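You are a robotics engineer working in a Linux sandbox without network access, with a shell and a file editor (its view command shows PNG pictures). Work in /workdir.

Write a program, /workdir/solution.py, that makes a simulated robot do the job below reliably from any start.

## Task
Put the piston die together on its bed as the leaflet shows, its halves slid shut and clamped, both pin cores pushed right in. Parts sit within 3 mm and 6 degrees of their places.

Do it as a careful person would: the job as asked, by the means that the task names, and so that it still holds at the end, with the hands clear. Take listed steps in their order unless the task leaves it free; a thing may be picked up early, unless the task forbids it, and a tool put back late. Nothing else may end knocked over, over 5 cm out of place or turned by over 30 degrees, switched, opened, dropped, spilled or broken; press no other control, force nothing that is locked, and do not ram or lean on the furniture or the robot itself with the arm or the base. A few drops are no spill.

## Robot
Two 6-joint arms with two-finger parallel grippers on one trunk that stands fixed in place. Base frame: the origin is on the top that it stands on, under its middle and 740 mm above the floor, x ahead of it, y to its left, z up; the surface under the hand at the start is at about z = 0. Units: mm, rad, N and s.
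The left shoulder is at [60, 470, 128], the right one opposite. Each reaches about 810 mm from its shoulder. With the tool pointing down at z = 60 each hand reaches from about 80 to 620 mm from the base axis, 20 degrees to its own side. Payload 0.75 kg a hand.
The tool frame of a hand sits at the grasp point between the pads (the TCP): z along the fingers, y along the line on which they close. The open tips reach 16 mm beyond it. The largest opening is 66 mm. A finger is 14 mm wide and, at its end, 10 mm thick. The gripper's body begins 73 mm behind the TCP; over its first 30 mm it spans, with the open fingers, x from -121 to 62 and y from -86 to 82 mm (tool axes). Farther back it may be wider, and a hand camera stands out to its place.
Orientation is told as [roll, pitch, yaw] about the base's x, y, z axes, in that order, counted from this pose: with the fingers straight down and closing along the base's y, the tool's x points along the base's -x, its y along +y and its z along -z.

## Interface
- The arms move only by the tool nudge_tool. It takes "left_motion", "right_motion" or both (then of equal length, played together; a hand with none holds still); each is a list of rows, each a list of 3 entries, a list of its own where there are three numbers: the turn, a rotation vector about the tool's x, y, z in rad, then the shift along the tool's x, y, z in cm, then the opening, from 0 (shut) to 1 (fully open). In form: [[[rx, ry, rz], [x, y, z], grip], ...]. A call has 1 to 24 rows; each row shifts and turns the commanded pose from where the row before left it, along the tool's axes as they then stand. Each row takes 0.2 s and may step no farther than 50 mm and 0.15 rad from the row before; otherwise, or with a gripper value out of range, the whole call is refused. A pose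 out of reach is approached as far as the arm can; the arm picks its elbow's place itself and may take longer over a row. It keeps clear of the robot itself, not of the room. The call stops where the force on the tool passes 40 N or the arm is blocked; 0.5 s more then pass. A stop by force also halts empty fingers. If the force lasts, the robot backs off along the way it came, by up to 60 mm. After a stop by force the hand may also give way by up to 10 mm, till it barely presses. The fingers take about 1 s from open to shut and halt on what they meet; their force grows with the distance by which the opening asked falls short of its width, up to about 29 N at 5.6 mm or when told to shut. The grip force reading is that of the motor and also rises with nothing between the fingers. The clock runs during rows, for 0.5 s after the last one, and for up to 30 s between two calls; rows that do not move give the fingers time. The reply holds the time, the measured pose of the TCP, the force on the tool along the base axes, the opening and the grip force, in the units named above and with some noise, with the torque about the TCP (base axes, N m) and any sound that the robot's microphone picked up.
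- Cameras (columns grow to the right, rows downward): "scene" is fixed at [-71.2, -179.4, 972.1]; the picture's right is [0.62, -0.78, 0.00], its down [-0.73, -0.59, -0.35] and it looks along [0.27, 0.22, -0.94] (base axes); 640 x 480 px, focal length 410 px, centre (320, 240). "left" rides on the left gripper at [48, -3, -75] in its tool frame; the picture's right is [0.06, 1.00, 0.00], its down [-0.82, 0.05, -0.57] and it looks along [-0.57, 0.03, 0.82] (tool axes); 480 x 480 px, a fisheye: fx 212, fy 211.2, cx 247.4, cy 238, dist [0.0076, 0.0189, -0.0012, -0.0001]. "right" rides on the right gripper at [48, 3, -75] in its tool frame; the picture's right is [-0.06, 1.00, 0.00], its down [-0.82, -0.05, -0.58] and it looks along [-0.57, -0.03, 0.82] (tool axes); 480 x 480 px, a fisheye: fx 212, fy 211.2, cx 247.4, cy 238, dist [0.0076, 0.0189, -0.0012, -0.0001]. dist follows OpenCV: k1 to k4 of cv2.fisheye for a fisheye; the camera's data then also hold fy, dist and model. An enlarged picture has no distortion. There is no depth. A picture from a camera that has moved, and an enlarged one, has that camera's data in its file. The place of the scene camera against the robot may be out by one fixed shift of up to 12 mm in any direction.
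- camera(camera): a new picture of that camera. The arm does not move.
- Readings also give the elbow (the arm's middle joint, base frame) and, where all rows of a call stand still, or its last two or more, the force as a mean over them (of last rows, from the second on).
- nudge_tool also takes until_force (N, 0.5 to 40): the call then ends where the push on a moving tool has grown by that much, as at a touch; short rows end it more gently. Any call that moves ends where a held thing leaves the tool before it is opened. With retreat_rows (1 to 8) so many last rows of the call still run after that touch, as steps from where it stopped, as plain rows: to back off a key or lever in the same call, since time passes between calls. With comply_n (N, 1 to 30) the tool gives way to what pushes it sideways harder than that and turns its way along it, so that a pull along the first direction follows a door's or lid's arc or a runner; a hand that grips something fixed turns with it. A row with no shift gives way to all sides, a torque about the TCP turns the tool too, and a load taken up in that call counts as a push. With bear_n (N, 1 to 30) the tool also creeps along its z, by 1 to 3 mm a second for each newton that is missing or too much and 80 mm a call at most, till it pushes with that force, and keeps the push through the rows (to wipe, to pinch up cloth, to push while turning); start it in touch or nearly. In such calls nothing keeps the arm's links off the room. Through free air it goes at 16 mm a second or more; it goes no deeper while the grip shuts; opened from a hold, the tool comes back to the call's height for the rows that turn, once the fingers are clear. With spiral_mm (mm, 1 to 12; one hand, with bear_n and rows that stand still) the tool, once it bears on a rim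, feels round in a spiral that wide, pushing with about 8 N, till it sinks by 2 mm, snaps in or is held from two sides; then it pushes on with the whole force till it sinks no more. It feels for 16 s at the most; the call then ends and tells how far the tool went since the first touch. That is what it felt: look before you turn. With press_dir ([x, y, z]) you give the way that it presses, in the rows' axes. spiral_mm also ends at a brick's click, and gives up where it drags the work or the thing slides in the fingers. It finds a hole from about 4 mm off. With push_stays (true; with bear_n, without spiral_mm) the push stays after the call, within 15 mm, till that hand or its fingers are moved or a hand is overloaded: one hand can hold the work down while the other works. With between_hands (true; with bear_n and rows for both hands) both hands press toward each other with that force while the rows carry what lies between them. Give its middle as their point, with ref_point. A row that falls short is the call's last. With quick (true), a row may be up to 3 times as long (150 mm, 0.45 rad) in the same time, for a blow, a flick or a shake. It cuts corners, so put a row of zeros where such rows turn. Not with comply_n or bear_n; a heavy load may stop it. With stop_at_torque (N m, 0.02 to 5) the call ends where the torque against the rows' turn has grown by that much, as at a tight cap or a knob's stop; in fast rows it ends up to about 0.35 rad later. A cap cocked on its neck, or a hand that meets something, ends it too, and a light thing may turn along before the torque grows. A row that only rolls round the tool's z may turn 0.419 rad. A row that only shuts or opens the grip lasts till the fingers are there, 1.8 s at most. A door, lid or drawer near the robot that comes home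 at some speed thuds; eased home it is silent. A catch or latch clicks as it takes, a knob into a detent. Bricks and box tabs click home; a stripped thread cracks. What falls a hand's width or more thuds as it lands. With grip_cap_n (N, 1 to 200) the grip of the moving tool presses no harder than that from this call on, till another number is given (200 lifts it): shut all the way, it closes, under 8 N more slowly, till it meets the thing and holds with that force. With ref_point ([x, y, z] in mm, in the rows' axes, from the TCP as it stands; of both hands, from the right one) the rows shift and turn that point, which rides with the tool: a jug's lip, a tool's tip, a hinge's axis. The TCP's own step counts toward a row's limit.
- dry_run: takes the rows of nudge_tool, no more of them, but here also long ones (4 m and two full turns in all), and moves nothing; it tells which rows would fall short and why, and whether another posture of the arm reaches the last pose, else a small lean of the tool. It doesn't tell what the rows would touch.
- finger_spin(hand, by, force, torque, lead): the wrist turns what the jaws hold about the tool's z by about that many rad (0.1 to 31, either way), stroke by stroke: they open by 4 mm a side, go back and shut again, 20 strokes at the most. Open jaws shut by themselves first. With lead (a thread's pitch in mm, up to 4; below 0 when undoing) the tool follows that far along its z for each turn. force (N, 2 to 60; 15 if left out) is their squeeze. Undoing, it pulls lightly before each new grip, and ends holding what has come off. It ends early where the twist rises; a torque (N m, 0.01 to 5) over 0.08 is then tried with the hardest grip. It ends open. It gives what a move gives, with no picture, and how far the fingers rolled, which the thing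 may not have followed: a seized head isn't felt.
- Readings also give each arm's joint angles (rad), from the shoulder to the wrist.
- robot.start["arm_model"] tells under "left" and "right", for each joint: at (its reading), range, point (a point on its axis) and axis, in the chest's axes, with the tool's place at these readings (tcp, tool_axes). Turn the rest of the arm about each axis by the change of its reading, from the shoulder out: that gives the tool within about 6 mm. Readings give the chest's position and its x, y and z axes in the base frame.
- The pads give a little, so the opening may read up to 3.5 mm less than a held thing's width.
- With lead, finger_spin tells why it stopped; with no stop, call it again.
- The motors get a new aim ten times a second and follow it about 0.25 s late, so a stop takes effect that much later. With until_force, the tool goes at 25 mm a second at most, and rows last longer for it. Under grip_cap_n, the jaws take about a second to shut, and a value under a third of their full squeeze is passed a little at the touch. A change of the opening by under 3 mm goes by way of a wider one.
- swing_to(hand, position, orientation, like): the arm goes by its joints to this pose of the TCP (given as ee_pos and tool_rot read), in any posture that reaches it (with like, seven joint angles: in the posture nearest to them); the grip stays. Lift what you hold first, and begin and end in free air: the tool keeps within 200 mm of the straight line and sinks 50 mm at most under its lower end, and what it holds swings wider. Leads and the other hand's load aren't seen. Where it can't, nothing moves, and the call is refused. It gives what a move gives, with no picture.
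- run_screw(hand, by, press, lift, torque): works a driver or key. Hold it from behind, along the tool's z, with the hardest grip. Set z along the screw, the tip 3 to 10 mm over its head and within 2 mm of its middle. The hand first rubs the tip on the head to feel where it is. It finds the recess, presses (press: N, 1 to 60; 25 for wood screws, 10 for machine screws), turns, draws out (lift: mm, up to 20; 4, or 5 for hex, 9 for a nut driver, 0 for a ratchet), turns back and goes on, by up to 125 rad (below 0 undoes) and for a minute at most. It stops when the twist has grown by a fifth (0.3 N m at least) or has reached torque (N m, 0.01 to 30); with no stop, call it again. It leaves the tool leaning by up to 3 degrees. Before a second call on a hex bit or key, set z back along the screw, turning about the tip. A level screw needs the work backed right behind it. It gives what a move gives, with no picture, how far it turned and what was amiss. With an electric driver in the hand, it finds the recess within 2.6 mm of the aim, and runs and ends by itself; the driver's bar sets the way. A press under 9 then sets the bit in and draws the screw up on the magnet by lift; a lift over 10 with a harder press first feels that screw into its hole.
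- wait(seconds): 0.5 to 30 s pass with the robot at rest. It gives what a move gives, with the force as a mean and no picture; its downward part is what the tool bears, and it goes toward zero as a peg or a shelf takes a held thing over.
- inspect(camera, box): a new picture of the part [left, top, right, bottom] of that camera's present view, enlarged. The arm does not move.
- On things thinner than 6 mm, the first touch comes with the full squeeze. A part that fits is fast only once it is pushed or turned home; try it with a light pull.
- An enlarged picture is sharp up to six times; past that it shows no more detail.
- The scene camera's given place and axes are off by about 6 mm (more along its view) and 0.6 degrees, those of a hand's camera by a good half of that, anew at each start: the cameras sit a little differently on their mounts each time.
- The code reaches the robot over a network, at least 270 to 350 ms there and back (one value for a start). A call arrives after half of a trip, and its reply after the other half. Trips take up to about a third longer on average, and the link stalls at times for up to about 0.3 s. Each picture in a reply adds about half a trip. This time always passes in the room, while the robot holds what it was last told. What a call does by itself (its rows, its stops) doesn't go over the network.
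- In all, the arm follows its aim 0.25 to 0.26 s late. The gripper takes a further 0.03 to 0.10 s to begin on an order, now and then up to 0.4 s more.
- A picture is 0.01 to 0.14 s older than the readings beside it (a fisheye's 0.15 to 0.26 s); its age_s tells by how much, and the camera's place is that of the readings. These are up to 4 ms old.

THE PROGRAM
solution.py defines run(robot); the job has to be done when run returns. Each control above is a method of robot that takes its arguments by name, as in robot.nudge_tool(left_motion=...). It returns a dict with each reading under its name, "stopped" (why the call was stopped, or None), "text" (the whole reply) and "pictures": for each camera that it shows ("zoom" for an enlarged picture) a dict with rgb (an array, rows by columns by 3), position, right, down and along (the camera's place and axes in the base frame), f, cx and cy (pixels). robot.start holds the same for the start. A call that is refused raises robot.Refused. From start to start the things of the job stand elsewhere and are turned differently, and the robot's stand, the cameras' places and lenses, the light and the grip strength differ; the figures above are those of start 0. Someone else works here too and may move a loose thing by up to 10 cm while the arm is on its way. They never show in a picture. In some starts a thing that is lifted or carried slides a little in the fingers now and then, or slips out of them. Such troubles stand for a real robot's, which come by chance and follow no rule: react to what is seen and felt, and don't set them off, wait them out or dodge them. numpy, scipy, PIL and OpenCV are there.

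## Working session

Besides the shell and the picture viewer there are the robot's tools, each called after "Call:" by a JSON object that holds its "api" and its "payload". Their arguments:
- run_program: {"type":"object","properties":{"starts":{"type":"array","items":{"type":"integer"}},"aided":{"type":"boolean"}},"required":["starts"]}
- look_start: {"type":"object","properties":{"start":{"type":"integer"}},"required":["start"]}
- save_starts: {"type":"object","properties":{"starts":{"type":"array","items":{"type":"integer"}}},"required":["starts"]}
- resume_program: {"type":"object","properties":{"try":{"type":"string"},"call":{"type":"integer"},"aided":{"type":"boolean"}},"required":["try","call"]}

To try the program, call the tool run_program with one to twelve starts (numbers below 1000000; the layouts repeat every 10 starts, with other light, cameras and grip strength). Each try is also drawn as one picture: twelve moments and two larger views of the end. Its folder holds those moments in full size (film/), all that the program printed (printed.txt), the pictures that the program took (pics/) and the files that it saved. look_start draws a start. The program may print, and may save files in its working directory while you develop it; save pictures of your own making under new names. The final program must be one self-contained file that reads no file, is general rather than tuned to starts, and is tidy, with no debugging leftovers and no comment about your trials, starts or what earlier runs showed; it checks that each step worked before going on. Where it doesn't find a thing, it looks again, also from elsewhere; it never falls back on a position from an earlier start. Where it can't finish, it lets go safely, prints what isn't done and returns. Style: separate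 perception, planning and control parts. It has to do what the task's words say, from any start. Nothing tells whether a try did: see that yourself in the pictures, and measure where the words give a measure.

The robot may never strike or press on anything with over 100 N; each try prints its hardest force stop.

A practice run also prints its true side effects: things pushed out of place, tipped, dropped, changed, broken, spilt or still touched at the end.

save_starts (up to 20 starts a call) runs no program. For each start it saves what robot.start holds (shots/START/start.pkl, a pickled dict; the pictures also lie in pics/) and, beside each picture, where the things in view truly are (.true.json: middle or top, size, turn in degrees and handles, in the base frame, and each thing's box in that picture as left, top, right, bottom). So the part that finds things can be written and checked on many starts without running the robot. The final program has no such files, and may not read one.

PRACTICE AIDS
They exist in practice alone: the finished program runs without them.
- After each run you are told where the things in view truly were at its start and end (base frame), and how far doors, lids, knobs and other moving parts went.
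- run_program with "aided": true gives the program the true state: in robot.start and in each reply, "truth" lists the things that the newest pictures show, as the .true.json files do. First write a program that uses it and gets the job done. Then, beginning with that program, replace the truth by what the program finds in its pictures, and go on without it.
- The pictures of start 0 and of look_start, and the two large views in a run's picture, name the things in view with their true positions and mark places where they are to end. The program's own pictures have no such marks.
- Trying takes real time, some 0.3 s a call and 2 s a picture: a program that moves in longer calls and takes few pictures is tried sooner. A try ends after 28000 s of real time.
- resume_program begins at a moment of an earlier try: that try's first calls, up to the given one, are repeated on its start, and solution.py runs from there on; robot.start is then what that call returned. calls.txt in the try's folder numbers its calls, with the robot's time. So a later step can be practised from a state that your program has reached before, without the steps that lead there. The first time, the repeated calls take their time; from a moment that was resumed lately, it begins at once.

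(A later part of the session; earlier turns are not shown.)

```bash
cd /workdir; cat src/25_kin.py src/30_vision.py
```

```text
# =============================================================================================
# Models: the arms
# =============================================================================================

POINTING_DOWN = np.diag([-1.0, 1.0, -1.0])


def read_tool(readings, hand):
    turned_by = Rotation.from_euler("xyz", readings[hand + "_tool_rot"]).as_matrix()
    return Pose(readings[hand + "_ee_pos"], turned_by @ POINTING_DOWN)


def read_camera(data):
    return Pose(data["position"], square(np.array([data["right"], data["down"], data["along"]]).T))


class Linkage:
    """An arm's six moving joints, in the base frame."""

    def __init__(self, start, hand):
        model = start["arm_model"][hand]
        chest = Pose(start["chest position"], square(np.array(start["chest axes"]).T))
        self.moving = [i for i, (low, high) in enumerate(model["range"]) if high > low]
        self.home, self.range, points, axes = (
            np.array(model[key], float)[self.moving] for key in ("at", "range", "point", "axis"))
        self.points, self.axes = chest(points), unit(axes @ chest.R.T)
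        self.tool = chest @ Pose(model["tcp"], square(np.array(model["tool_axes"]).T))

    def forward(self, angles):
        """The tool's pose, and the step it makes for a turn of each joint."""
        R, t, points, axes = np.eye(3), np.zeros(3), [], []
        for point, axis, own in zip(self.points, self.axes,
                                    turn(self.axes * (angles - self.home)[:, None])):
            points.append(R @ point + t)
            axes.append(R @ axis)
            R, t = R @ own, R @ (point - own @ point) + t
        tool = Pose(t, R) @ self.tool
        return tool, np.c_[np.cross(axes, tool.t - points), axes].T

    def inverse(self, pose, near):
        """The joint angles next to `near` that give the pose, or come nearest to it."""
        angles, weights = np.array(near, float), np.r_[1, 1, 1, 200, 200, 200]
        for _ in range(40):
            tool, jacobian = self.forward(angles)
            miss, jacobian = pose.minus(tool) * weights, jacobian * weights[:, None]
            if np.abs(miss).max() < 0.005:
                break
            step = np.linalg.solve(jacobian.T @ jacobian + 4 * np.eye(6), jacobian.T @ miss)
            angles += step * min(1.0, 0.4 / np.abs(step).max())
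        return angles


class Calibration:
    """Where an arm's tool and camera truly are for its readings. A Kalman filter follows the
    offsets of the joints, of the tool and of the base, and a rest that passes as the arm moves."""

    PASSING = np.r_[[0.7] * 3, [0.005] * 3]

    def __init__(self, start, hand):
        self.linkage = Linkage(start, hand)
        self.mount = read_tool(start, hand).inverse @ read_camera(start["pictures"][hand])
        self.fingers, self.anchored = Pose(), False
        self.state = np.zeros(24)
        self.covariance = np.diag(np.r_[0.02, 0.02, 0.02, 0.05, 0.05, 0.06, [4.0] * 3, [0.02] * 3,
                                        8.0, 8.0, 3.0, [0.005] * 3, self.PASSING] ** 2)

    def _flange(self, angles):
        joints, tool, base, passing = self.state.reshape(4, 6)
        bare, jacobian = self.linkage.forward(angles + joints)
        return (Pose().stepped(base) @ bare @ Pose().stepped(tool)).stepped(passing), jacobian

    def tool(self, angles):
        return self._flange(angles)[0] @ self.fingers

    def angles_for(self, pose, near):
        joints, tool, base, passing = self.state.reshape(4, 6)
        bare = (Pose().stepped(base).inverse @ (pose @ self.fingers.inverse).stepped(-passing)
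                @ Pose().stepped(tool).inverse)
        return self.linkage.inverse(bare, near + joints) - joints

    @property
    def base(self):
        return Pose().stepped(self.state[12:18])

    @property
    def camera_in_tool(self):
        return self.fingers.inverse @ self.mount

    def _camera(self, angles):
        flange, jacobian = self._flange(angles)
        camera = flange @ self.mount
        slopes = np.c_[jacobian, np.kron(np.eye(2), flange.R), lever(flange.t), np.eye(6)]
        return camera, lever(camera.t - flange.t) @ slopes

    def camera(self, angles):
        pose, slopes = self._camera(angles)
        placement = Placement(pose)
        placement.information = np.linalg.inv(slopes @ self.covariance @ slopes.T)
        return placement

    def learn(self, angles, camera):
        """Takes in a camera's placement that was fitted from this filter's own forecast."""
        _, slopes = self._camera(angles)
        forecast = slopes @ self.covariance @ slopes.T
        gain = self.covariance @ slopes.T @ np.linalg.inv(forecast)
        for _ in range(3):
            self.state += gain @ camera.pose.minus(self._camera(angles)[0])
        self.covariance += gain @ (camera.covariance - forecast) @ gain.T

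    def loosen_base(self, angles):
        """Allows for the bench's frame being taken from a first sight of the bed."""
        if not self.anchored:
            self.covariance[12:18, 12:18] += np.diag([10.0, 10.0, 0.0, 0.0, 0.0, 0.04]) ** 2
        self.anchored = True
        return self.camera(angles).information

    def travel(self, distance):
        kept = np.r_[np.ones(18), np.full(6, 0.85 * math.exp(-distance / 150))]
        drift = np.r_[np.full(6, 0.001 * distance / 300), np.zeros(12)]
        self.state *= kept
        self.covariance = (self.covariance * np.outer(kept, kept)
                           + np.diag(np.r_[drift ** 2, (1 - kept[18:] ** 2) * self.PASSING ** 2]))
# =============================================================================================
# Perception: fitting models to the edges in pictures
# =============================================================================================

class Placement:
    """A pose to be estimated, with what was believed of it before: a mean and its information."""

    def __init__(self, pose, spread=None, axes=None):
        self.pose = self.prior = pose
        self.information = None if spread is None else information_of(spread, axes)
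        self.covariance = None


def information_of(spread, axes=None):
    """Information of spreads along and about three axes (mm, degrees)."""
    spread = np.r_[spread[:3], np.radians(spread[3:])]
    frame = np.kron(np.eye(2), np.eye(3) if axes is None else axes)
    return frame @ np.diag(spread ** -2.0) @ frame.T


class Body:
    """A mesh at a placement. One that isn't matched only hides what lies behind it."""

    def __init__(self, mesh, placement, matched=True, offset=None):
        self.mesh, self.placement, self.matched = mesh, placement, matched
        self.offset = offset or Pose()

    @property
    def pose(self):
        return self.placement.pose @ self.offset


class Picture:
    """One camera picture with its lens. Points are given in the camera's own axes."""

    def __init__(self, data, table=None, wide=True):
        self.rgb = data["rgb"]
        self.size = np.array(self.rgb.shape[1::-1])
        self.focal = np.array([data["f"], data.get("fy", data["f"])], float)
        self.centre = np.array([data["cx"], data["cy"]], float) - 0.5
        self.distortion = data["dist"] if data.get("model") == "fisheye" else None
        self.logs = np.log(cv2.GaussianBlur(self.rgb.astype(np.float32), (0, 0), 0.7) + 12.0)
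        red, green, blue = self.logs.transpose(2, 0, 1)
        self.colours = np.dstack([self.logs.mean(2), red - green, green - blue])
        self.clipped_red = np.float32(0.1) * (red > math.log(258))
        self.table = self._table_colour(table) if wide else table

    def _table_colour(self, before):
        """The table's colour in this camera: at first, that of the brighter half of what lies ahead."""
        if before is None:
            ahead = self.colours[40:200, 110:370].reshape(-1, 3)
            before = np.median(ahead[ahead[:, 0] >= np.median(ahead[:, 0])], 0)
        wooden = (np.abs(self.colours - before) < [0.7, 0.12, 0.13]).all(2)
        return np.median(self.colours[wooden], 0) if wooden.sum() > 2000 else before

    def without_dark(self):
        """A copy in which all that is much darker than the table looks alike."""
        flat = copy.copy(self)
        flat.logs = np.dstack([np.clip(self.colours[..., 0] - self.table[0], -0.6, -0.25) * 3] * 3)
        return flat

    def _bent(self, angle):
        return angle * (1 + sum(k * angle ** (2 * i + 2) for i, k in enumerate(self.distortion)))

    def project(self, points):
        if self.distortion is None:
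            return self.centre + self.focal * points[..., :2] / np.maximum(points[..., 2:], 1e-3)
        radius = np.linalg.norm(points[..., :2], axis=-1, keepdims=True) + 1e-9
        angle = np.arctan2(radius, points[..., 2:])
        return self.centre + self.focal * self._bent(angle) * points[..., :2] / radius

    def rays(self, pixels):
        flat = (np.asarray(pixels, float) - self.centre) / self.focal
        if self.distortion is None:
            return unit(np.c_[flat, np.ones(len(flat))])
        radius = np.linalg.norm(flat, axis=1, keepdims=True) + 1e-9
        angles = np.linspace(0, 1.8, 400)
        angle = np.interp(radius, self._bent(angles), angles)
        return np.c_[np.sin(angle) * flat / radius, np.cos(angle)]

    def shows(self, pixels, margin=3):
        inside = ((pixels > margin) & (pixels < self.size - 1 - margin)).all(-1)
        if self.distortion is not None:
            inside &= np.linalg.norm(pixels - self.centre, axis=-1) < 240 - margin
        return inside

    def sample(self, image, pixels):
        grid = pixels.astype(np.float32)
        return cv2.remap(image, grid[..., 0], grid[..., 1], cv2.INTER_LINEAR,
                         borderMode=cv2.BORDER_REPLICATE)

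    def likeness(self, pixels, material):
        """How much the colour at a grid of pixels is like the material's, from 0 to 1."""
        middle, spread = COLOURS[material]
        miss = self.sample(self.colours, pixels) - self.table - middle
        miss[..., 1] += np.clip(-miss[..., 1], 0, self.sample(self.clipped_red, pixels))
        return (1 / (1 + ((miss / spread) ** 2).sum(-1) ** 2 / 4)).astype(np.float32)


def cast(bodies, eye, rays):
    """What each ray meets first: its distance, the body's number, the normal and the material."""
    depth, owner = np.full(len(rays), 1e5), np.full(len(rays), -1)
    normal, material = np.zeros((len(rays), 3)), np.zeros(len(rays), int)
    for number, body in enumerate(bodies):
        pose = body.pose
        distance, face = body.mesh.cast(pose.inverse(eye), rays @ pose.R)
        closer = distance < depth
        depth[closer], owner[closer] = distance[closer], number
        normal[closer] = body.mesh.normals[face[closer]] @ pose.R.T
        material[closer] = body.mesh.materials[face[closer]]
    return depth, owner, normal, material


class EdgePoints:
    """Points along those edges of the bodies that should show in a picture."""

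    def __init__(self, picture, camera, bodies, spacing=6.0):
        self.picture, self.camera, self.bodies = picture, camera, bodies
        found = [self._candidates(number, body, spacing)
                 for number, body in enumerate(bodies) if body.matched]
        self.owner, self.edge, self.fraction, self.local, self.tangent = (
            np.concatenate(column) for column in zip(*found))
        self.materials = np.zeros((len(self.owner), 2), int)
        self.normal = np.zeros((len(self.owner), 2))
        seen = self.in_camera()
        self.keep(picture.shows(picture.project(seen)) & (seen[:, 2] > 5))
        self._keep_visible()

    def __len__(self):
        return len(self.owner)

    def _candidates(self, number, body, spacing):
        mesh, to_camera = body.mesh, self.camera.pose.inverse @ body.pose
        eye = to_camera.inverse.t
        facing = (mesh.normals @ eye > mesh.offsets)[mesh.edge_faces]
        edges = np.flatnonzero((facing[:, 0] != facing[:, 1]) | (mesh.sharp & facing.all(1)))
        start, end = (mesh.points[mesh.edges[edges, k]] for k in range(2))
        pixels = np.linalg.norm(unit(end - eye) - unit(start - eye), axis=1) * self.picture.focal[0]
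        counts = np.diff(np.r_[0, np.floor(np.cumsum(pixels / spacing) + 0.5)]).astype(int)
        which = np.repeat(np.arange(len(edges)), counts)
        rank = np.arange(len(which)) - np.repeat(np.cumsum(counts) - counts, counts)
        fraction = (rank + 0.5) / counts[which]
        span = (end - start)[which]
        return (np.full(len(which), number), edges[which], fraction,
                start[which] + fraction[:, None] * span, unit(span))

    def keep(self, mask):
        for name in ("owner", "edge", "fraction", "local", "tangent", "materials", "normal"):
            setattr(self, name, getattr(self, name)[mask])

    def in_world(self, along=0.0):
        points = self.local + along * self.tangent
        for number in np.unique(self.owner):
            points[self.owner == number] = self.bodies[number].pose(points[self.owner == number])
        return points

    def in_camera(self, along=0.0):
        return self.camera.pose.inverse(self.in_world(along))

    def pixels(self):
        return self.picture.project(self.in_camera())

    def _keep_visible(self):
        """Looks just beside each point on both sides, and keeps it where the two differ."""
        pose, count = self.camera.pose, len(self)
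        seen = self.in_camera()
        pixels, distance = self.picture.project(seen), np.linalg.norm(seen, axis=1)
        along = unit(self.picture.project(self.in_camera(0.05)) - pixels)
        self.normal = along[:, ::-1] * [1, -1]
        beside = np.concatenate([pixels - 0.7 * self.normal, pixels + 0.7 * self.normal])
        rays = self.picture.rays(beside) @ pose.R.T
        rays, depth, owner, normal, material = (value.reshape(2, count, *value.shape[1:])
                                                for value in (rays, *cast(self.bodies, pose.t, rays)))
        slack = 0.4 + 2.0 * distance / self.picture.focal[0]
        off_face = np.abs(((pose(seen) - pose.t - rays * depth[..., None]) * normal).sum(2))
        own = owner == self.owner
        unhidden = ((depth > distance - slack) | (off_face < np.where(own, 0.8, 0.05))).all(0) & own.any(0)
        differs = ((material[0] != material[1]) | ((normal[0] * normal[1]).sum(1) < 0.87)
                   | (np.abs(depth[0] - depth[1]) > 2 * slack + 1.5))
        self.materials = material.T
        self.keep(unhidden & differs)

    def profiles(self, reach):
        """At each pixel up to `reach` across each point: the strength of the picture's edges,
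        whether one runs the right way there, and the brightness."""
        pixels, steps = self.pixels(), np.arange(-reach - 2, reach + 3)
        line = pixels[:, None] + steps[None, :, None] * self.normal[:, None]
        along = self.normal[:, None, ::-1] * [1, -1]
        rows = [self.picture.sample(self.picture.logs, line + k * along) for k in (-1.5, 0, 1.5)]
        colour = sum(rows) / 3
        change = colour[:, 2:] - colour[:, :-2]
        light = change.mean(2)
        strength = np.sqrt(light ** 2 + 3.0 * ((change - light[..., None]) ** 2).sum(2))
        lengthwise = np.abs(rows[2] - rows[0]).mean(2)[:, 1:-1]
        aligned = (strength > 0.9 * lengthwise) & self.picture.shows(line[:, 1:-1], 1)
        return strength, aligned, np.exp(colour).mean(2)

    def search(self, reach, hypotheses=3):
        """Notes the picture's best edges across each point, and how much each is to be trusted."""
        strength, aligned, brightness = self.profiles(reach)
        middle = strength[:, 1:-1]
        peak = (middle > strength[:, :-2]) & (middle >= strength[:, 2:]) & aligned[:, 1:-1]
        trust = np.where(peak, np.clip((middle - 0.025) / (middle + 0.08), 0, 1), 0)
        steepness = np.log((strength + 1e-4) * (brightness[:, 2:] + brightness[:, :-2]))
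        before, middle, after = steepness[:, :-2], steepness[:, 1:-1], steepness[:, 2:]
        place = np.arange(-reach, reach + 1) + np.clip(
            0.5 * (before - after) / np.minimum(before - 2 * middle + after, -0.1), -1.3, 1.3)
        rank = trust * np.exp(-0.5 * (np.arange(-reach, reach + 1) / reach) ** 2)
        best = np.argsort(-rank, axis=1)[:, :hypotheses]
        self.trust = np.take_along_axis(trust, best, 1)
        self.found = (np.where(self.trust > 0, np.take_along_axis(place, best, 1), 0)
                      + (self.pixels() * self.normal).sum(1)[:, None])

    def misses(self):
        return self.found - (self.pixels() * self.normal).sum(1)[:, None]

    def pull(self, blur):
        """Each point's weight and its way to the edges that it may belong to, in pixels."""
        miss = self.misses()
        share = self.trust * np.exp(-0.5 * (miss / blur) ** 2)
        total = share.sum(1)
        return total / (total + 0.15), (share * miss).sum(1) / (total + 1e-9)

    def slopes(self):
        """For each free placement, how its six steps move each point across its edge."""
        seen, world, pose = self.in_camera(), self.in_world(), self.camera.pose
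        here = self.picture.project(seen)
        slope = np.stack([((self.picture.project(seen + 0.01 * axis) - here) * self.normal).sum(1)
                          for axis in np.eye(3)], 1) * 100 @ pose.R.T
        result = {}
        if self.camera.information is not None:
            result[self.camera] = -np.c_[slope, np.cross(world - pose.t, slope)]
        for number in np.unique(self.owner):
            placement = self.bodies[number].placement
            if placement.information is not None:
                own = (self.owner == number)[:, None]
                rows = own * np.c_[slope, np.cross(world - placement.pose.t, slope)]
                result[placement] = result.get(placement, 0) + rows
        return result

    def support(self, body=None, within=1.3):
        """How many of a body's points lie on an edge of the picture, and how many were sought."""
        own = np.ones(len(self), bool) if body is None else self.owner == self.bodies.index(body)
        hit = ((self.trust > 0.1) & (np.abs(self.misses()) < within)).any(1)
        return int((hit & own).sum()), int(own.sum())


def adjust(point_sets, blurs):
    """Moves all free placements till the points lie on the edges found, ever more narrowly."""
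    for blur in blurs:
        terms = [(points.slopes(), *points.pull(blur)) for points in point_sets if len(points)]
        free = list({placement: None for slopes, _, _ in terms for placement in slopes})
        if not free:
            return
        slots = {placement: slice(6 * i, 6 * i + 6) for i, placement in enumerate(free)}
        matrix, vector = np.zeros((6 * len(free),) * 2), np.zeros(6 * len(free))
        for slopes, weight, way in terms:
            rows = np.zeros((len(way), len(vector)))
            for placement, block in slopes.items():
                rows[:, slots[placement]] = block
            weight = weight / (1.5 * max(blur, 1.0)) ** 2
            matrix += rows.T @ (rows * weight[:, None])
            vector += rows.T @ (weight * way)
        for placement, slot in slots.items():
            matrix[slot, slot] += placement.information
            vector[slot] += placement.information @ placement.prior.minus(placement.pose)
        covariance = np.linalg.inv(matrix)
        step = covariance @ vector
        for placement, slot in slots.items():
            placement.pose = placement.pose.stepped(step[slot])
            placement.covariance = covariance[slot, slot]


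def fit(views, reaches=(10, 4), spacing=6.0):
    """Fits the free placements to views (picture, camera, bodies); gives their edge points."""
    for reach in reaches:
        point_sets = [EdgePoints(picture, camera, bodies, spacing)
                      for picture, camera, bodies in views]
        for points in point_sets:
            if len(points):
                points.search(int(reach))
            else:
                points.trust = points.found = np.zeros((0, 1))
        adjust(point_sets, np.geomspace(reach / 2, max(0.8, reach / 8), 6))
    return point_sets


def best_shift(points, reach):
    """The shift in the picture, up to `reach` pixels, that lays the most points on edges."""
    strength, aligned, _ = points.profiles(int(reach * 1.5))
    score = (strength / (strength + 0.15) * aligned).astype(np.float32)
    score = cv2.GaussianBlur(cv2.dilate(score, np.ones((1, 3))), (7, 1), 1.5)
    score -= cv2.blur(score, (21, 1))
    steps = np.arange(-reach, reach + 1, max(1, reach // 20))
    shifts = np.stack(np.meshgrid(steps, steps), -1).reshape(-1, 2)
    column = np.rint(points.normal @ shifts.T).astype(int) + score.shape[1] // 2
    return shifts[np.argmax(np.take_along_axis(score, column, 1).sum(0))]
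```

```bash
cd /workdir; cat src/35_find.py src/40_eye.py
```

```text
# =============================================================================================
# Perception: finding things and keeping track of them
# =============================================================================================

# How far a thing's place may be from the last estimate (mm and degrees, along and about x, y, z).
FIXED = (0.15, 0.15, 0.02, 0.01, 0.01, 0.1)
STANDING = (1.5, 1.5, 0.1, 0.1, 0.1, 1.5)
SLIDING = (0.3, 0.4, 0.02, 0.02, 0.02, 0.5)
SEATED = (0.4, 0.4, 0.4, 0.7, 0.7, 0.7)
FOUND = (2.0, 2.0, 0.3, 0.2, 0.2, 2.0)
GUESSED = (6.0, 6.0, 0.3, 0.2, 0.2, 10.0)
FREE = (4.0, 4.0, 4.0, 6.0, 6.0, 6.0)


def covariance_of(spread):
    return np.linalg.inv(information_of(spread))


class Thing:
    """A part or fixture on the bench; its pose is None while it isn't known to lie anywhere."""

    def __init__(self, name):
        self.name, self.kind = name, KINDS[name]
        self.pose = self.covariance = self.drift = self.former = self.lost_at = None
        self.loose = name != "bed" and name not in SEATS
        self.sighted = self.doubted = self.fitted = self.fallen = False
        self.way_out, self.tried = UP, []

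    def put(self, pose, spread, drift):
        self.pose, self.covariance, self.drift = pose, covariance_of(spread), drift
        self.doubted = False

    def lift(self):
        self.former, self.pose = self.pose or self.former, None

    def lose(self, at, fallen=False):
        self.lift()
        self.lost_at, self.way_out, self.fallen, self.tried = at, UP, self.fallen or fallen, []

    def body(self, matched=True):
        placement = Placement(self.pose)
        if matched and self.drift is not None:
            placement.information = np.linalg.inv(self.covariance + covariance_of(self.drift))
        return Body(self.kind.mesh, placement, matched)

    @property
    def centre(self):
        return self.pose(self.kind.mesh.centre)

    @property
    def socketed(self):
        """Whether the thing was taken out of a socket."""
        return self.name in ("side core", "wedge core", "dowel") and self.former.tilt < 10


class View:
    """A picture, the camera's placement, and the bodies that ride with the camera."""

    def __init__(self, picture, camera, riders):
        self.picture, self.camera, self.riders = picture, camera, riders

    def fixed(self):
        camera = Placement(self.camera.pose)
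        return View(self.picture, camera,
                    [Body(body.mesh, camera, False, body.offset) for body in self.riders])

    def with_bodies(self, bodies):
        return self.picture, self.camera, bodies + self.riders

    def pixels(self, points):
        return self.picture.project(self.camera.pose.inverse(points))

    def backdrop(self, pixels, known, floor):
        """Where, in a grid of pixels, a floor of this height should show beside the gripper and
        the known bodies, and how much the picture is like that floor there."""
        grid = np.stack(np.meshgrid(*(np.arange(1.5, n, 4) for n in self.picture.size)), -1)
        pose = self.camera.pose
        rays = self.picture.rays(grid.reshape(-1, 2)) @ pose.R.T
        depth, owner, _, materials = cast(self.riders + list(known), pose.t, rays)
        height = np.where(owner < 0, 0.0, pose.t[2] + depth * rays[:, 2]) - floor
        on_floor = (owner < 0) & (floor == 0) | (owner >= len(self.riders)) & (floor > 0) & (abs(height - 3) < 6)
        share, likeness = 0.0, 0.0
        for material in np.unique(np.r_[TABLE, materials[on_floor]]):
            own = np.float32(on_floor & (materials == material)).reshape(grid.shape[:2])
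            own = self.picture.sample(cv2.blur(own, (2, 2), anchor=(0, 0)), (pixels - 3.5) / 4)
            share, likeness = share + own, np.maximum(likeness, (own > 0) * self.picture.likeness(pixels, material))
        return (share > 0.8) & self.picture.shows(pixels), likeness

    def colour_match(self, body, others):
        """How well the visible surface of a body has its colours, and how much of it is visible."""
        kind_points = body.mesh.points[body.mesh.fans]
        random = np.random.default_rng(0)
        area = np.linalg.norm(np.cross(*(kind_points[:, k] - kind_points[:, 0] for k in (1, 2))), axis=1)
        chosen = kind_points[random.choice(len(area), 400, p=area / area.sum())]
        points = body.pose((random.dirichlet([1, 1, 1], 400)[:, :, None] * chosen).sum(1))
        eye, pixels = self.camera.pose.t, self.pixels(points)
        rays = unit(points - eye)
        on_body = cast([body], eye, rays)[1] == 0
        _, owner, _, materials = cast([body] + others + self.riders, eye, rays)
        seen = (owner == 0) & self.picture.shows(pixels)
        likeness = np.zeros(len(points))
        for material in np.unique(materials[seen]):
            own = seen & (materials == material)
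            likeness[own] = self.picture.likeness(pixels[None, own], material)[0]
        return likeness.sum() / max(seen.sum(), 1), seen.sum() / max(on_body.sum(), 1)


def aim_camera(view, bodies, reach):
    """Turns the camera so that the bodies' edges shift onto the picture's."""
    points = EdgePoints(*view.with_bodies(bodies), 8.0)
    if len(points) > 20:
        middle = points.pixels().mean(0)
        old, new = view.picture.rays([middle, middle + best_shift(points, reach)])
        view.camera.pose = view.camera.pose @ Pose(R=turn(np.cross(new, old)))


class Search:
    """Looks for a kind of thing in a view, by laying its outline over a map of the colours."""

    AREA = (-90.0, 560.0, -560.0, 560.0)

    def __init__(self, view, kind, floor, height, known):
        self.eye, self.kind, self.floor, self.height = view.camera.pose.t, kind, floor, height
        x0, x1, y0, y1 = self.AREA
        self.corner, self.cell = np.array([x0, y0]), kind.spacing / 0.8
        self.reach = int(1.25 * kind.whole.radius / self.cell) + 6
        grid = np.stack(np.meshgrid(np.arange(x0, x1, self.cell), np.arange(y0, y1, self.cell),
                                    [height], indexing="ij"), -1)[:, :, 0]
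        pixels = view.pixels(grid)
        seen, bare = view.backdrop(pixels, known, floor)
        seen &= unit(self.eye - grid)[..., 2] > 0.55
        self.maps = {material: np.where(seen, view.picture.likeness(pixels, material), np.float32(0.15))
                     for material in np.unique(kind.looks[1])}
        self.maps[TABLE] = np.where(seen, bare, np.float32(0.55))

    def _templates(self, pose, eye):
        """For each material, weights that reward it where it should show: the floor's round about."""
        points, materials, reach = pose(self.kind.looks[0]), self.kind.looks[1], self.reach
        order = np.argsort(points[:, 2])
        flat = eye + (points - eye) * (self.height - eye[2]) / np.minimum(points[:, 2:] - eye[2], -20)
        cells = np.rint((flat[order, :2] - pose(self.kind.whole.centre)[:2]) / self.cell)
        cells = np.clip(cells.astype(int) + reach, 0, 2 * reach)
        shown = np.zeros((2 * reach + 1,) * 2, np.uint8)
        shown[cells[:, 0], cells[:, 1]] = materials[order]
        inside = (shown != TABLE).astype(np.uint8)
        halo = cv2.dilate(inside, np.ones((9, 9))) > cv2.dilate(inside, np.ones((3, 3)))
        counts = {material: (shown == material).sum() for material in self.maps if material != TABLE}
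        total = sum(math.sqrt(count) for count in counts.values())
        weights = {material: 0.5 * (shown == material) / (math.sqrt(max(count, 1)) * total)
                   for material, count in counts.items()}
        weights[TABLE] = 0.5 * (halo / halo.sum() - inside / inside.sum())
        return weights

    def _score(self, maps, weights):
        return sum(cv2.filter2D(maps[material], -1, weights[material].astype(np.float32),
                                borderType=cv2.BORDER_REPLICATE) for material in maps)

    def _resting(self, R, cell):
        middle = self.corner + self.cell * np.array(cell) - (R @ self.kind.whole.centre)[:2]
        return Pose(np.r_[middle, self.floor - (self.kind.whole.points @ R[2]).min()], R)

    def _seeds(self, turns, count):
        """The cells where the thing, seen from straight above, fits best in some turn."""
        merit = np.max([self._score(self.maps, self._templates(self._resting(R, (0, 0)), np.r_[self.corner, 1e5]))
                        for R in turns[::2]], 0)
        merit = cv2.GaussianBlur(merit, (0, 0), 1.0)
        peaks = np.argwhere(merit == cv2.dilate(merit, np.ones((self.reach // 2 * 2 + 1,) * 2)))
        return [cell for cell in peaks[np.argsort(-merit[tuple(peaks.T)])[:count]]
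                if merit[tuple(cell)] > 0.6 * merit.max()]

    def matches(self, turns, seeds=4):
        """(score, pose) of the best place round each seed for each turn."""
        found, play = [], self.reach // 2
        for cell in self._seeds(turns, seeds):
            low = np.maximum(cell - self.reach - play, 0)
            window = tuple(slice(*ends) for ends in zip(low, cell + self.reach + play + 1))
            maps = {material: image[window] for material, image in self.maps.items()}
            for R in turns:
                score = self._score(maps, self._templates(self._resting(R, cell), self.eye))
                best = low + np.unravel_index(score.argmax(), score.shape)
                found.append((float(score.max()), self._resting(R, best)))
        return found


def turns_of(kind, rest=np.eye(3), span=360.0):
    """The different turns of a thing that rests this way up."""
    upright = abs(rest[2, 2]) > 0.9
    if upright and kind.repeats == 0:
        return [rest]
    span = min(span, 360.0 / kind.repeats if upright else 360.0)
    count = math.ceil(span / np.clip(800 / kind.whole.radius, 6, 20))
    return [about_z(span * ((k + 0.5) / count - 0.5)) @ rest for k in range(count)]


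def candidates(views, kind, turns, known, floor=0.0, count=5):
    """The likeliest distinct poses of a kind of thing in the views, beside the known bodies."""
    height = floor + np.ptp(kind.whole.points @ turns[0][2]) / 2
    found = [match for view in views for match in Search(view, kind, floor, height, known).matches(turns)]
    best = []
    for score, pose in sorted(found, key=lambda match: -match[0]):
        apart = [pose.minus(other) for other in best]
        if score > 0.25 and all(np.linalg.norm(step[:3]) > 12 or np.linalg.norm(step[3:]) > 0.5
                                for step in apart):
            best.append(pose)
        if len(best) == count:
            break
    return best


def judge(views, mesh, placement, others, reaches=(8, 4, 3)):
    """Fits a body to views whose cameras are known. Gives its share of edges that are found
    and how well its colours match, in the views that show enough of it."""
    body = Body(mesh, placement)
    views = [view.fixed() for view in views]
    views = [view for view in views if view.colour_match(body, others)[1] > 0.25]
    if not views:
        return 0.0, 0.0
    point_sets = fit([view.with_bodies([body] + others) for view in views], reaches, 3.0)
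    hit, sought = np.sum([points.support(body) for points in point_sets], 0)
    colour, visible = np.array([view.colour_match(body, others) for view in views]).T
    return hit / max(sought, 15), float(colour @ visible / max(visible.sum(), 1e-6))


def find_leaflet(views, known):
    """The leaflet's pose: its foot is where, ahead of the bed, bare table gives way to paper."""
    cell, corner = 4.0, np.array([200.0, -480.0])
    grid = np.stack(np.meshgrid(np.arange(corner[0], 660, cell), np.arange(corner[1], 481, cell),
                                [0.0], indexing="ij"), -1)[:, :, 0]
    paper, count = 0.0, 0.3
    for view in views:
        pixels = view.pixels(grid)
        seen, bare = view.backdrop(pixels, known, 0.0)
        paper = paper + seen * (view.picture.likeness(pixels, CREAM) - bare)
        count = count + seen
    paper = np.float32(paper / count)
    offsets = np.stack(np.meshgrid(np.arange(-40, 41), np.arange(-70, 71), [0], indexing="ij"), -1)[:, :, 0]
    best = (0.0, None)
    for yaw in np.arange(-26, 26.1, 1.5):
        x, y, _ = np.moveaxis(cell * offsets @ about_z(yaw), -1, 0)
        card, round_about = (x > 0) & (x < 30) & (abs(y) < 214), (abs(x) < 30) & (abs(y) < 260)
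        score = cv2.filter2D(paper, -1, np.float32(2.0 * card - round_about) / round_about.sum(),
                             borderType=cv2.BORDER_CONSTANT)
        if score.max() > best[0]:
            x, y = corner + cell * np.array(np.unravel_index(score.argmax(), score.shape))
            best = (score.max(), placed(x, y, 0, yaw))
    return best[1] if best[0] > 0.15 else None
# =============================================================================================
# Perception: the camera on a hand
# =============================================================================================

# How far a held thing may have moved in the fingers, along and about the tool's axes.
GRIPPED = (0.3, 0.3, 0.5, 0.7, 1.2, 0.7)
CLOSED_ON = (1.5, 1.5, 0.4, 2.0, 2.0, 4.0)
SLIPPED = (1.5, 0.6, 4.0, 2.0, 8.0, 2.0)


class Bench:
    """What is known of the things on the table."""

    def __init__(self):
        self.bed, self.leaflet = Thing("bed"), None
        self.things = [self.bed]

    def add(self, name):
        self.things.append(Thing(name))
        return self.things[-1]

    def known(self, *but):
        return [thing for thing in self.things if thing.pose is not None and thing not in but]

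    def missing(self):
        return [thing for thing in self.things if thing.pose is None or thing.doubted]

    def scenery(self, *but):
        card = [Body(KINDS["leaflet"].mesh, Placement(self.leaflet), False)] if self.leaflet else []
        return card + [thing.body(False) for thing in self.known(*but) if not thing.doubted]

    def _likeliest(self, thing, views, poses, spread):
        """The merit and the fitted pose of the best of some guesses; no merit, if none holds."""
        others, best = self.scenery(thing), (0.0, None)
        for pose in poses:
            placement = Placement(pose, spread)
            edges, colour = judge(views, thing.kind.whole, placement, others)
            if edges > 0.62 and colour > 0.45 and edges + colour > best[0]:
                best = (edges + colour, placement.pose)
            if best[0] > 1.5:
                break
        return best

    def find(self, thing, views):
        """Seeks a thing that stands on the table. A rack brings its parts with it."""
        kind = thing.kind
        merit, pose = self._likeliest(
            thing, views, candidates(views, kind, turns_of(kind), self.scenery(thing)), GUESSED)
        if merit:
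            thing.put(pose, FOUND, STANDING if thing.loose else FIXED)
            for name, seat in SEATS.get(thing.name, []):
                self.add(name).put(thing.pose @ seat, (2.0, 2.0, 0.4, 0.7, 0.7, 2.0), SEATED)
        return merit > 0

    def find_again(self, thing, views, places):
        """Seeks a part at some likely places, and any way up on the table, the bed and the die."""
        kind, known = thing.kind, self.scenery(thing)
        rests = TOPPLED.get(thing.name, []) + [np.eye(3)] * (thing.name not in UNSTEADY)
        floors = [0.0] + [BED_TOP, BED_TOP + HALF_HEIGHT] * thing.fallen
        found = [(*self._likeliest(thing, views, places, (2.0, 2.0, 1.0, 2.0, 2.0, 3.0)), FOUND, SEATED)]
        guesses = [candidates(views, kind, turns_of(kind, rest), known, floor, 3)
                   for floor in floors for rest in rests]
        found += [(*self._likeliest(thing, views, poses, GUESSED), FOUND, STANDING) for poses in guesses]
        if thing.fallen and max(one[0] for one in found) < 1.4:
            found += [(*self._likeliest(thing, views, poses, FREE), FREE, SEATED) for poses in guesses]
        merit, *estimate = max(found, key=lambda one: one[0])
        if merit > 1.25:
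            thing.put(*estimate)
        return merit > 1.25


def gripper_bodies(placement, tool, gap, matched=False):
    """The gripper's bodies, where the tool has this pose within the placement."""
    sides = [tool @ side @ Pose([0, gap / 2, 0]) for side in (Pose(), MIRROR)]
    return ([Body(FINGER, placement, matched, side) for side in sides]
            + [Body(KNUCKLE, placement, False, side) for side in sides]
            + [Body(PALM, placement, False, tool)])


class Eye:
    """Keeps an arm's calibration, the things' places and the held thing's pose up to date."""

    def __init__(self, robot, bench, arm):
        self.robot, self.bench, self.arm, self.calibration = robot, bench, arm, arm.calibration
        self.lens, self.last = Picture(robot.start["pictures"][arm.hand]), None
        self.finger_pictures = []
        self.measure_fingers(self.lens)

    def snap(self, focus=None, size=170):
        """A new view: the whole picture, or the part round a point enlarged."""
        arm = self.arm
        if focus is None:
            data = self.robot.camera(camera=arm.hand)["pictures"][arm.hand]
        else:
            pixel = self.lens.project(self.calibration.camera(arm.angles).pose.inverse(focus))
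            corner = np.clip(pixel - size / 2, 60, 420 - size).astype(int)
            box = np.r_[corner, corner + size].tolist()
            data = self.robot.inspect(camera=arm.hand, box=box)["pictures"]["zoom"]
        picture = Picture(data, self.lens.table, focus is None)
        if focus is None:
            self.lens = picture
        camera, tool = self.calibration.camera(arm.angles), self.calibration.camera_in_tool.inverse
        riders = gripper_bodies(camera, tool, arm.gap)
        if arm.held:
            riders.append(Body(arm.held.kind.mesh, camera, False, tool @ arm.hold))
        self.last = View(picture, camera, riders)
        return self.last

    def locate(self, view, widen=1.0):
        """Fits the camera and the known things to a view. Tells whether that worked."""
        things = self.bench.known()
        bodies = [thing.body(not thing.doubted) for thing in things]
        spread = np.sqrt(np.diag(np.linalg.inv(view.camera.information)))
        reach = widen * 3 * view.picture.focal[0] * (spread[:3].max() / 200 + spread[3:].max())
        aim_camera(view, bodies, int(np.clip(reach, 8, 60)))
        points, = fit([view.with_bodies(bodies)], (8 * widen, 4, 3), 5.0)
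        hit, sought = points.support()
        if hit < 30 or hit < 0.5 * sought:
            view.camera.pose = view.camera.prior
            return False
        self.calibration.learn(self.arm.angles, view.camera)
        for thing, body in zip(things, bodies):
            hit, sought = points.support(body)
            thing.sighted = sought >= 12 and hit >= 0.55 * sought
            if thing.sighted and thing.drift is not None:
                thing.pose, thing.covariance = body.pose, body.placement.covariance
            elif thing.loose and not thing.fitted and sought >= 25 and hit < 0.35 * sought:
                thing.doubted = True
        return True

    def locate_by_bed(self, view):
        """Finds the bed in a view whose camera may be far from where it is thought to be."""
        bed, forecast = self.bench.bed, view.camera.pose
        for apparent in candidates([view], bed.kind, turns_of(bed.kind, span=48), [], count=3):
            placement = Placement(bed.pose or apparent, None if bed.pose else (40, 40, 0.01, 0.01, 0.01, 20))
            view.camera.pose = placement.pose @ apparent.inverse @ forecast
            body = Body(bed.kind.mesh, placement)
            aim_camera(view, [body], 20)
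            hit, sought = fit([view.with_bodies([body])], (16, 12, 8, 5, 3), 4.0)[0].support()
            if hit > 60 and hit > 0.65 * sought:
                bed.pose = body.pose
                view.camera.information = self.calibration.loosen_base(self.arm.angles)
                view.camera.prior = forecast
                fit([view.with_bodies([bed.body()])], (4, 3), 4.0)
                self.calibration.learn(self.arm.angles, view.camera)
                return True
        view.camera.pose = forecast
        return False

    def look(self, focus=None):
        """Takes a picture and learns from it. Gives the view, or None if it couldn't be placed."""
        view = self.snap(focus)
        located = self.calibration.anchored and (self.locate(view) or self.locate(view, 2.5))
        if not located and focus is None:
            located = self.locate_by_bed(view)
        return view if located else None

    def measure(self, thing, poses):
        """Looks closely at a thing just let go of, and fits it from the first of the poses, or from
        another that suits the picture much better. Gives the pose, or None if it isn't there."""
        thing.put(poses[0], SEATED, SEATED)
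        thing.doubted = True
        view, mesh = self.look(thing.centre) or self.last, thing.kind.mesh
        best = (0.3, None)
        for pose in poses:
            placement = Placement(pose, (0.5, 0.5, 1.0, 1.0, 1.0, 1.0))
            edges, colour = judge([view], mesh, placement, self.bench.scenery(), (6, 3))
            if edges - 0.12 * (pose is not poses[0]) > best[0] and colour > 0.2:
                best = (edges, placement.pose)
            if best[0] > 0.68:
                break
        return best[1]

    def measure_fingers(self, picture):
        """Learns where the empty fingers lie before the camera: first from their bare outline."""
        self.finger_pictures.append((picture, self.arm.gap))
        mount, camera, fits = self.calibration.mount, Placement(Pose()), []
        for first, reaches in ((Pose(), (24, 16, 10, 5)), (self.calibration.fingers, (4,))):
            placement = Placement(Pose(), (4.0, 4.0, 4.0, 0.4, 0.4, 0.4))
            placement.pose = mount.inverse @ first @ mount
            views = [(picture, camera, gripper_bodies(placement, mount.inverse, gap, True))
                     for picture, gap in self.finger_pictures]
            fit([(picture.without_dark(), *rest) for picture, *rest in views], reaches, 4.0)
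            fits.append((sum(points.support()[0] for points in fit(views, (3, 2), 4.0)), placement))
        self.calibration.fingers = mount @ max(fits, key=lambda one: one[0])[1].pose @ mount.inverse

    def _fit_held(self, view, spread, reaches, first=Pose()):
        """Fits the held part to a view. Gives its edges found and sought, and its pose in the tool."""
        arm, camera = self.arm, Placement(view.camera.pose)
        tool = camera.pose @ self.calibration.camera_in_tool.inverse
        placement = Placement(tool @ Pose(PAD), spread, tool.R)
        placement.pose = placement.pose @ first
        body = Body(arm.held.kind.mesh, placement, True, Pose(-PAD) @ arm.gripped)
        others = self.bench.scenery() + gripper_bodies(Placement(tool), Pose(), arm.gap)
        points, = fit([(view.picture, camera, [body] + others)], reaches, 4.0)
        return (*points.support(within=1.6), tool.inverse @ body.pose)

    def see_gripped(self, view):
        """Finds how the fingers have moved the part in closing on it."""
        self.see_held(view, CLOSED_ON)
        self.arm.gripped, self.arm.slid = self.arm.hold, False

    def see_held(self, view, spread=GRIPPED):
        """Finds how the held part lies in the fingers, and whether it has slid there."""
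        arm = self.arm
        hit, sought, hold = self._fit_held(view, spread, (8, 5, 3))
        firsts = [Pose()] if hit > 0.6 * sought else [placed(yaw=-4), placed(yaw=4)] + [
            Pose([0, 0, z], about_y(lean)) for z in (0, 4) for lean in (0, -12, 12)]
        slipped = max((self._fit_held(view, SLIPPED, (16, 10, 6, 3), first) for first in firsts),
                      key=lambda one: one[0] / (one[1] + 20))
        if slipped[0] / (slipped[1] + 20) > max(hit / (sought + 20) + 0.08, 0.42):
            hit, sought, hold = slipped
            arm.gripped, arm.slid = hold, True
        if hit > max(15, 0.4 * sought):
            arm.hold = hold
        else:
            arm.slid = True
```

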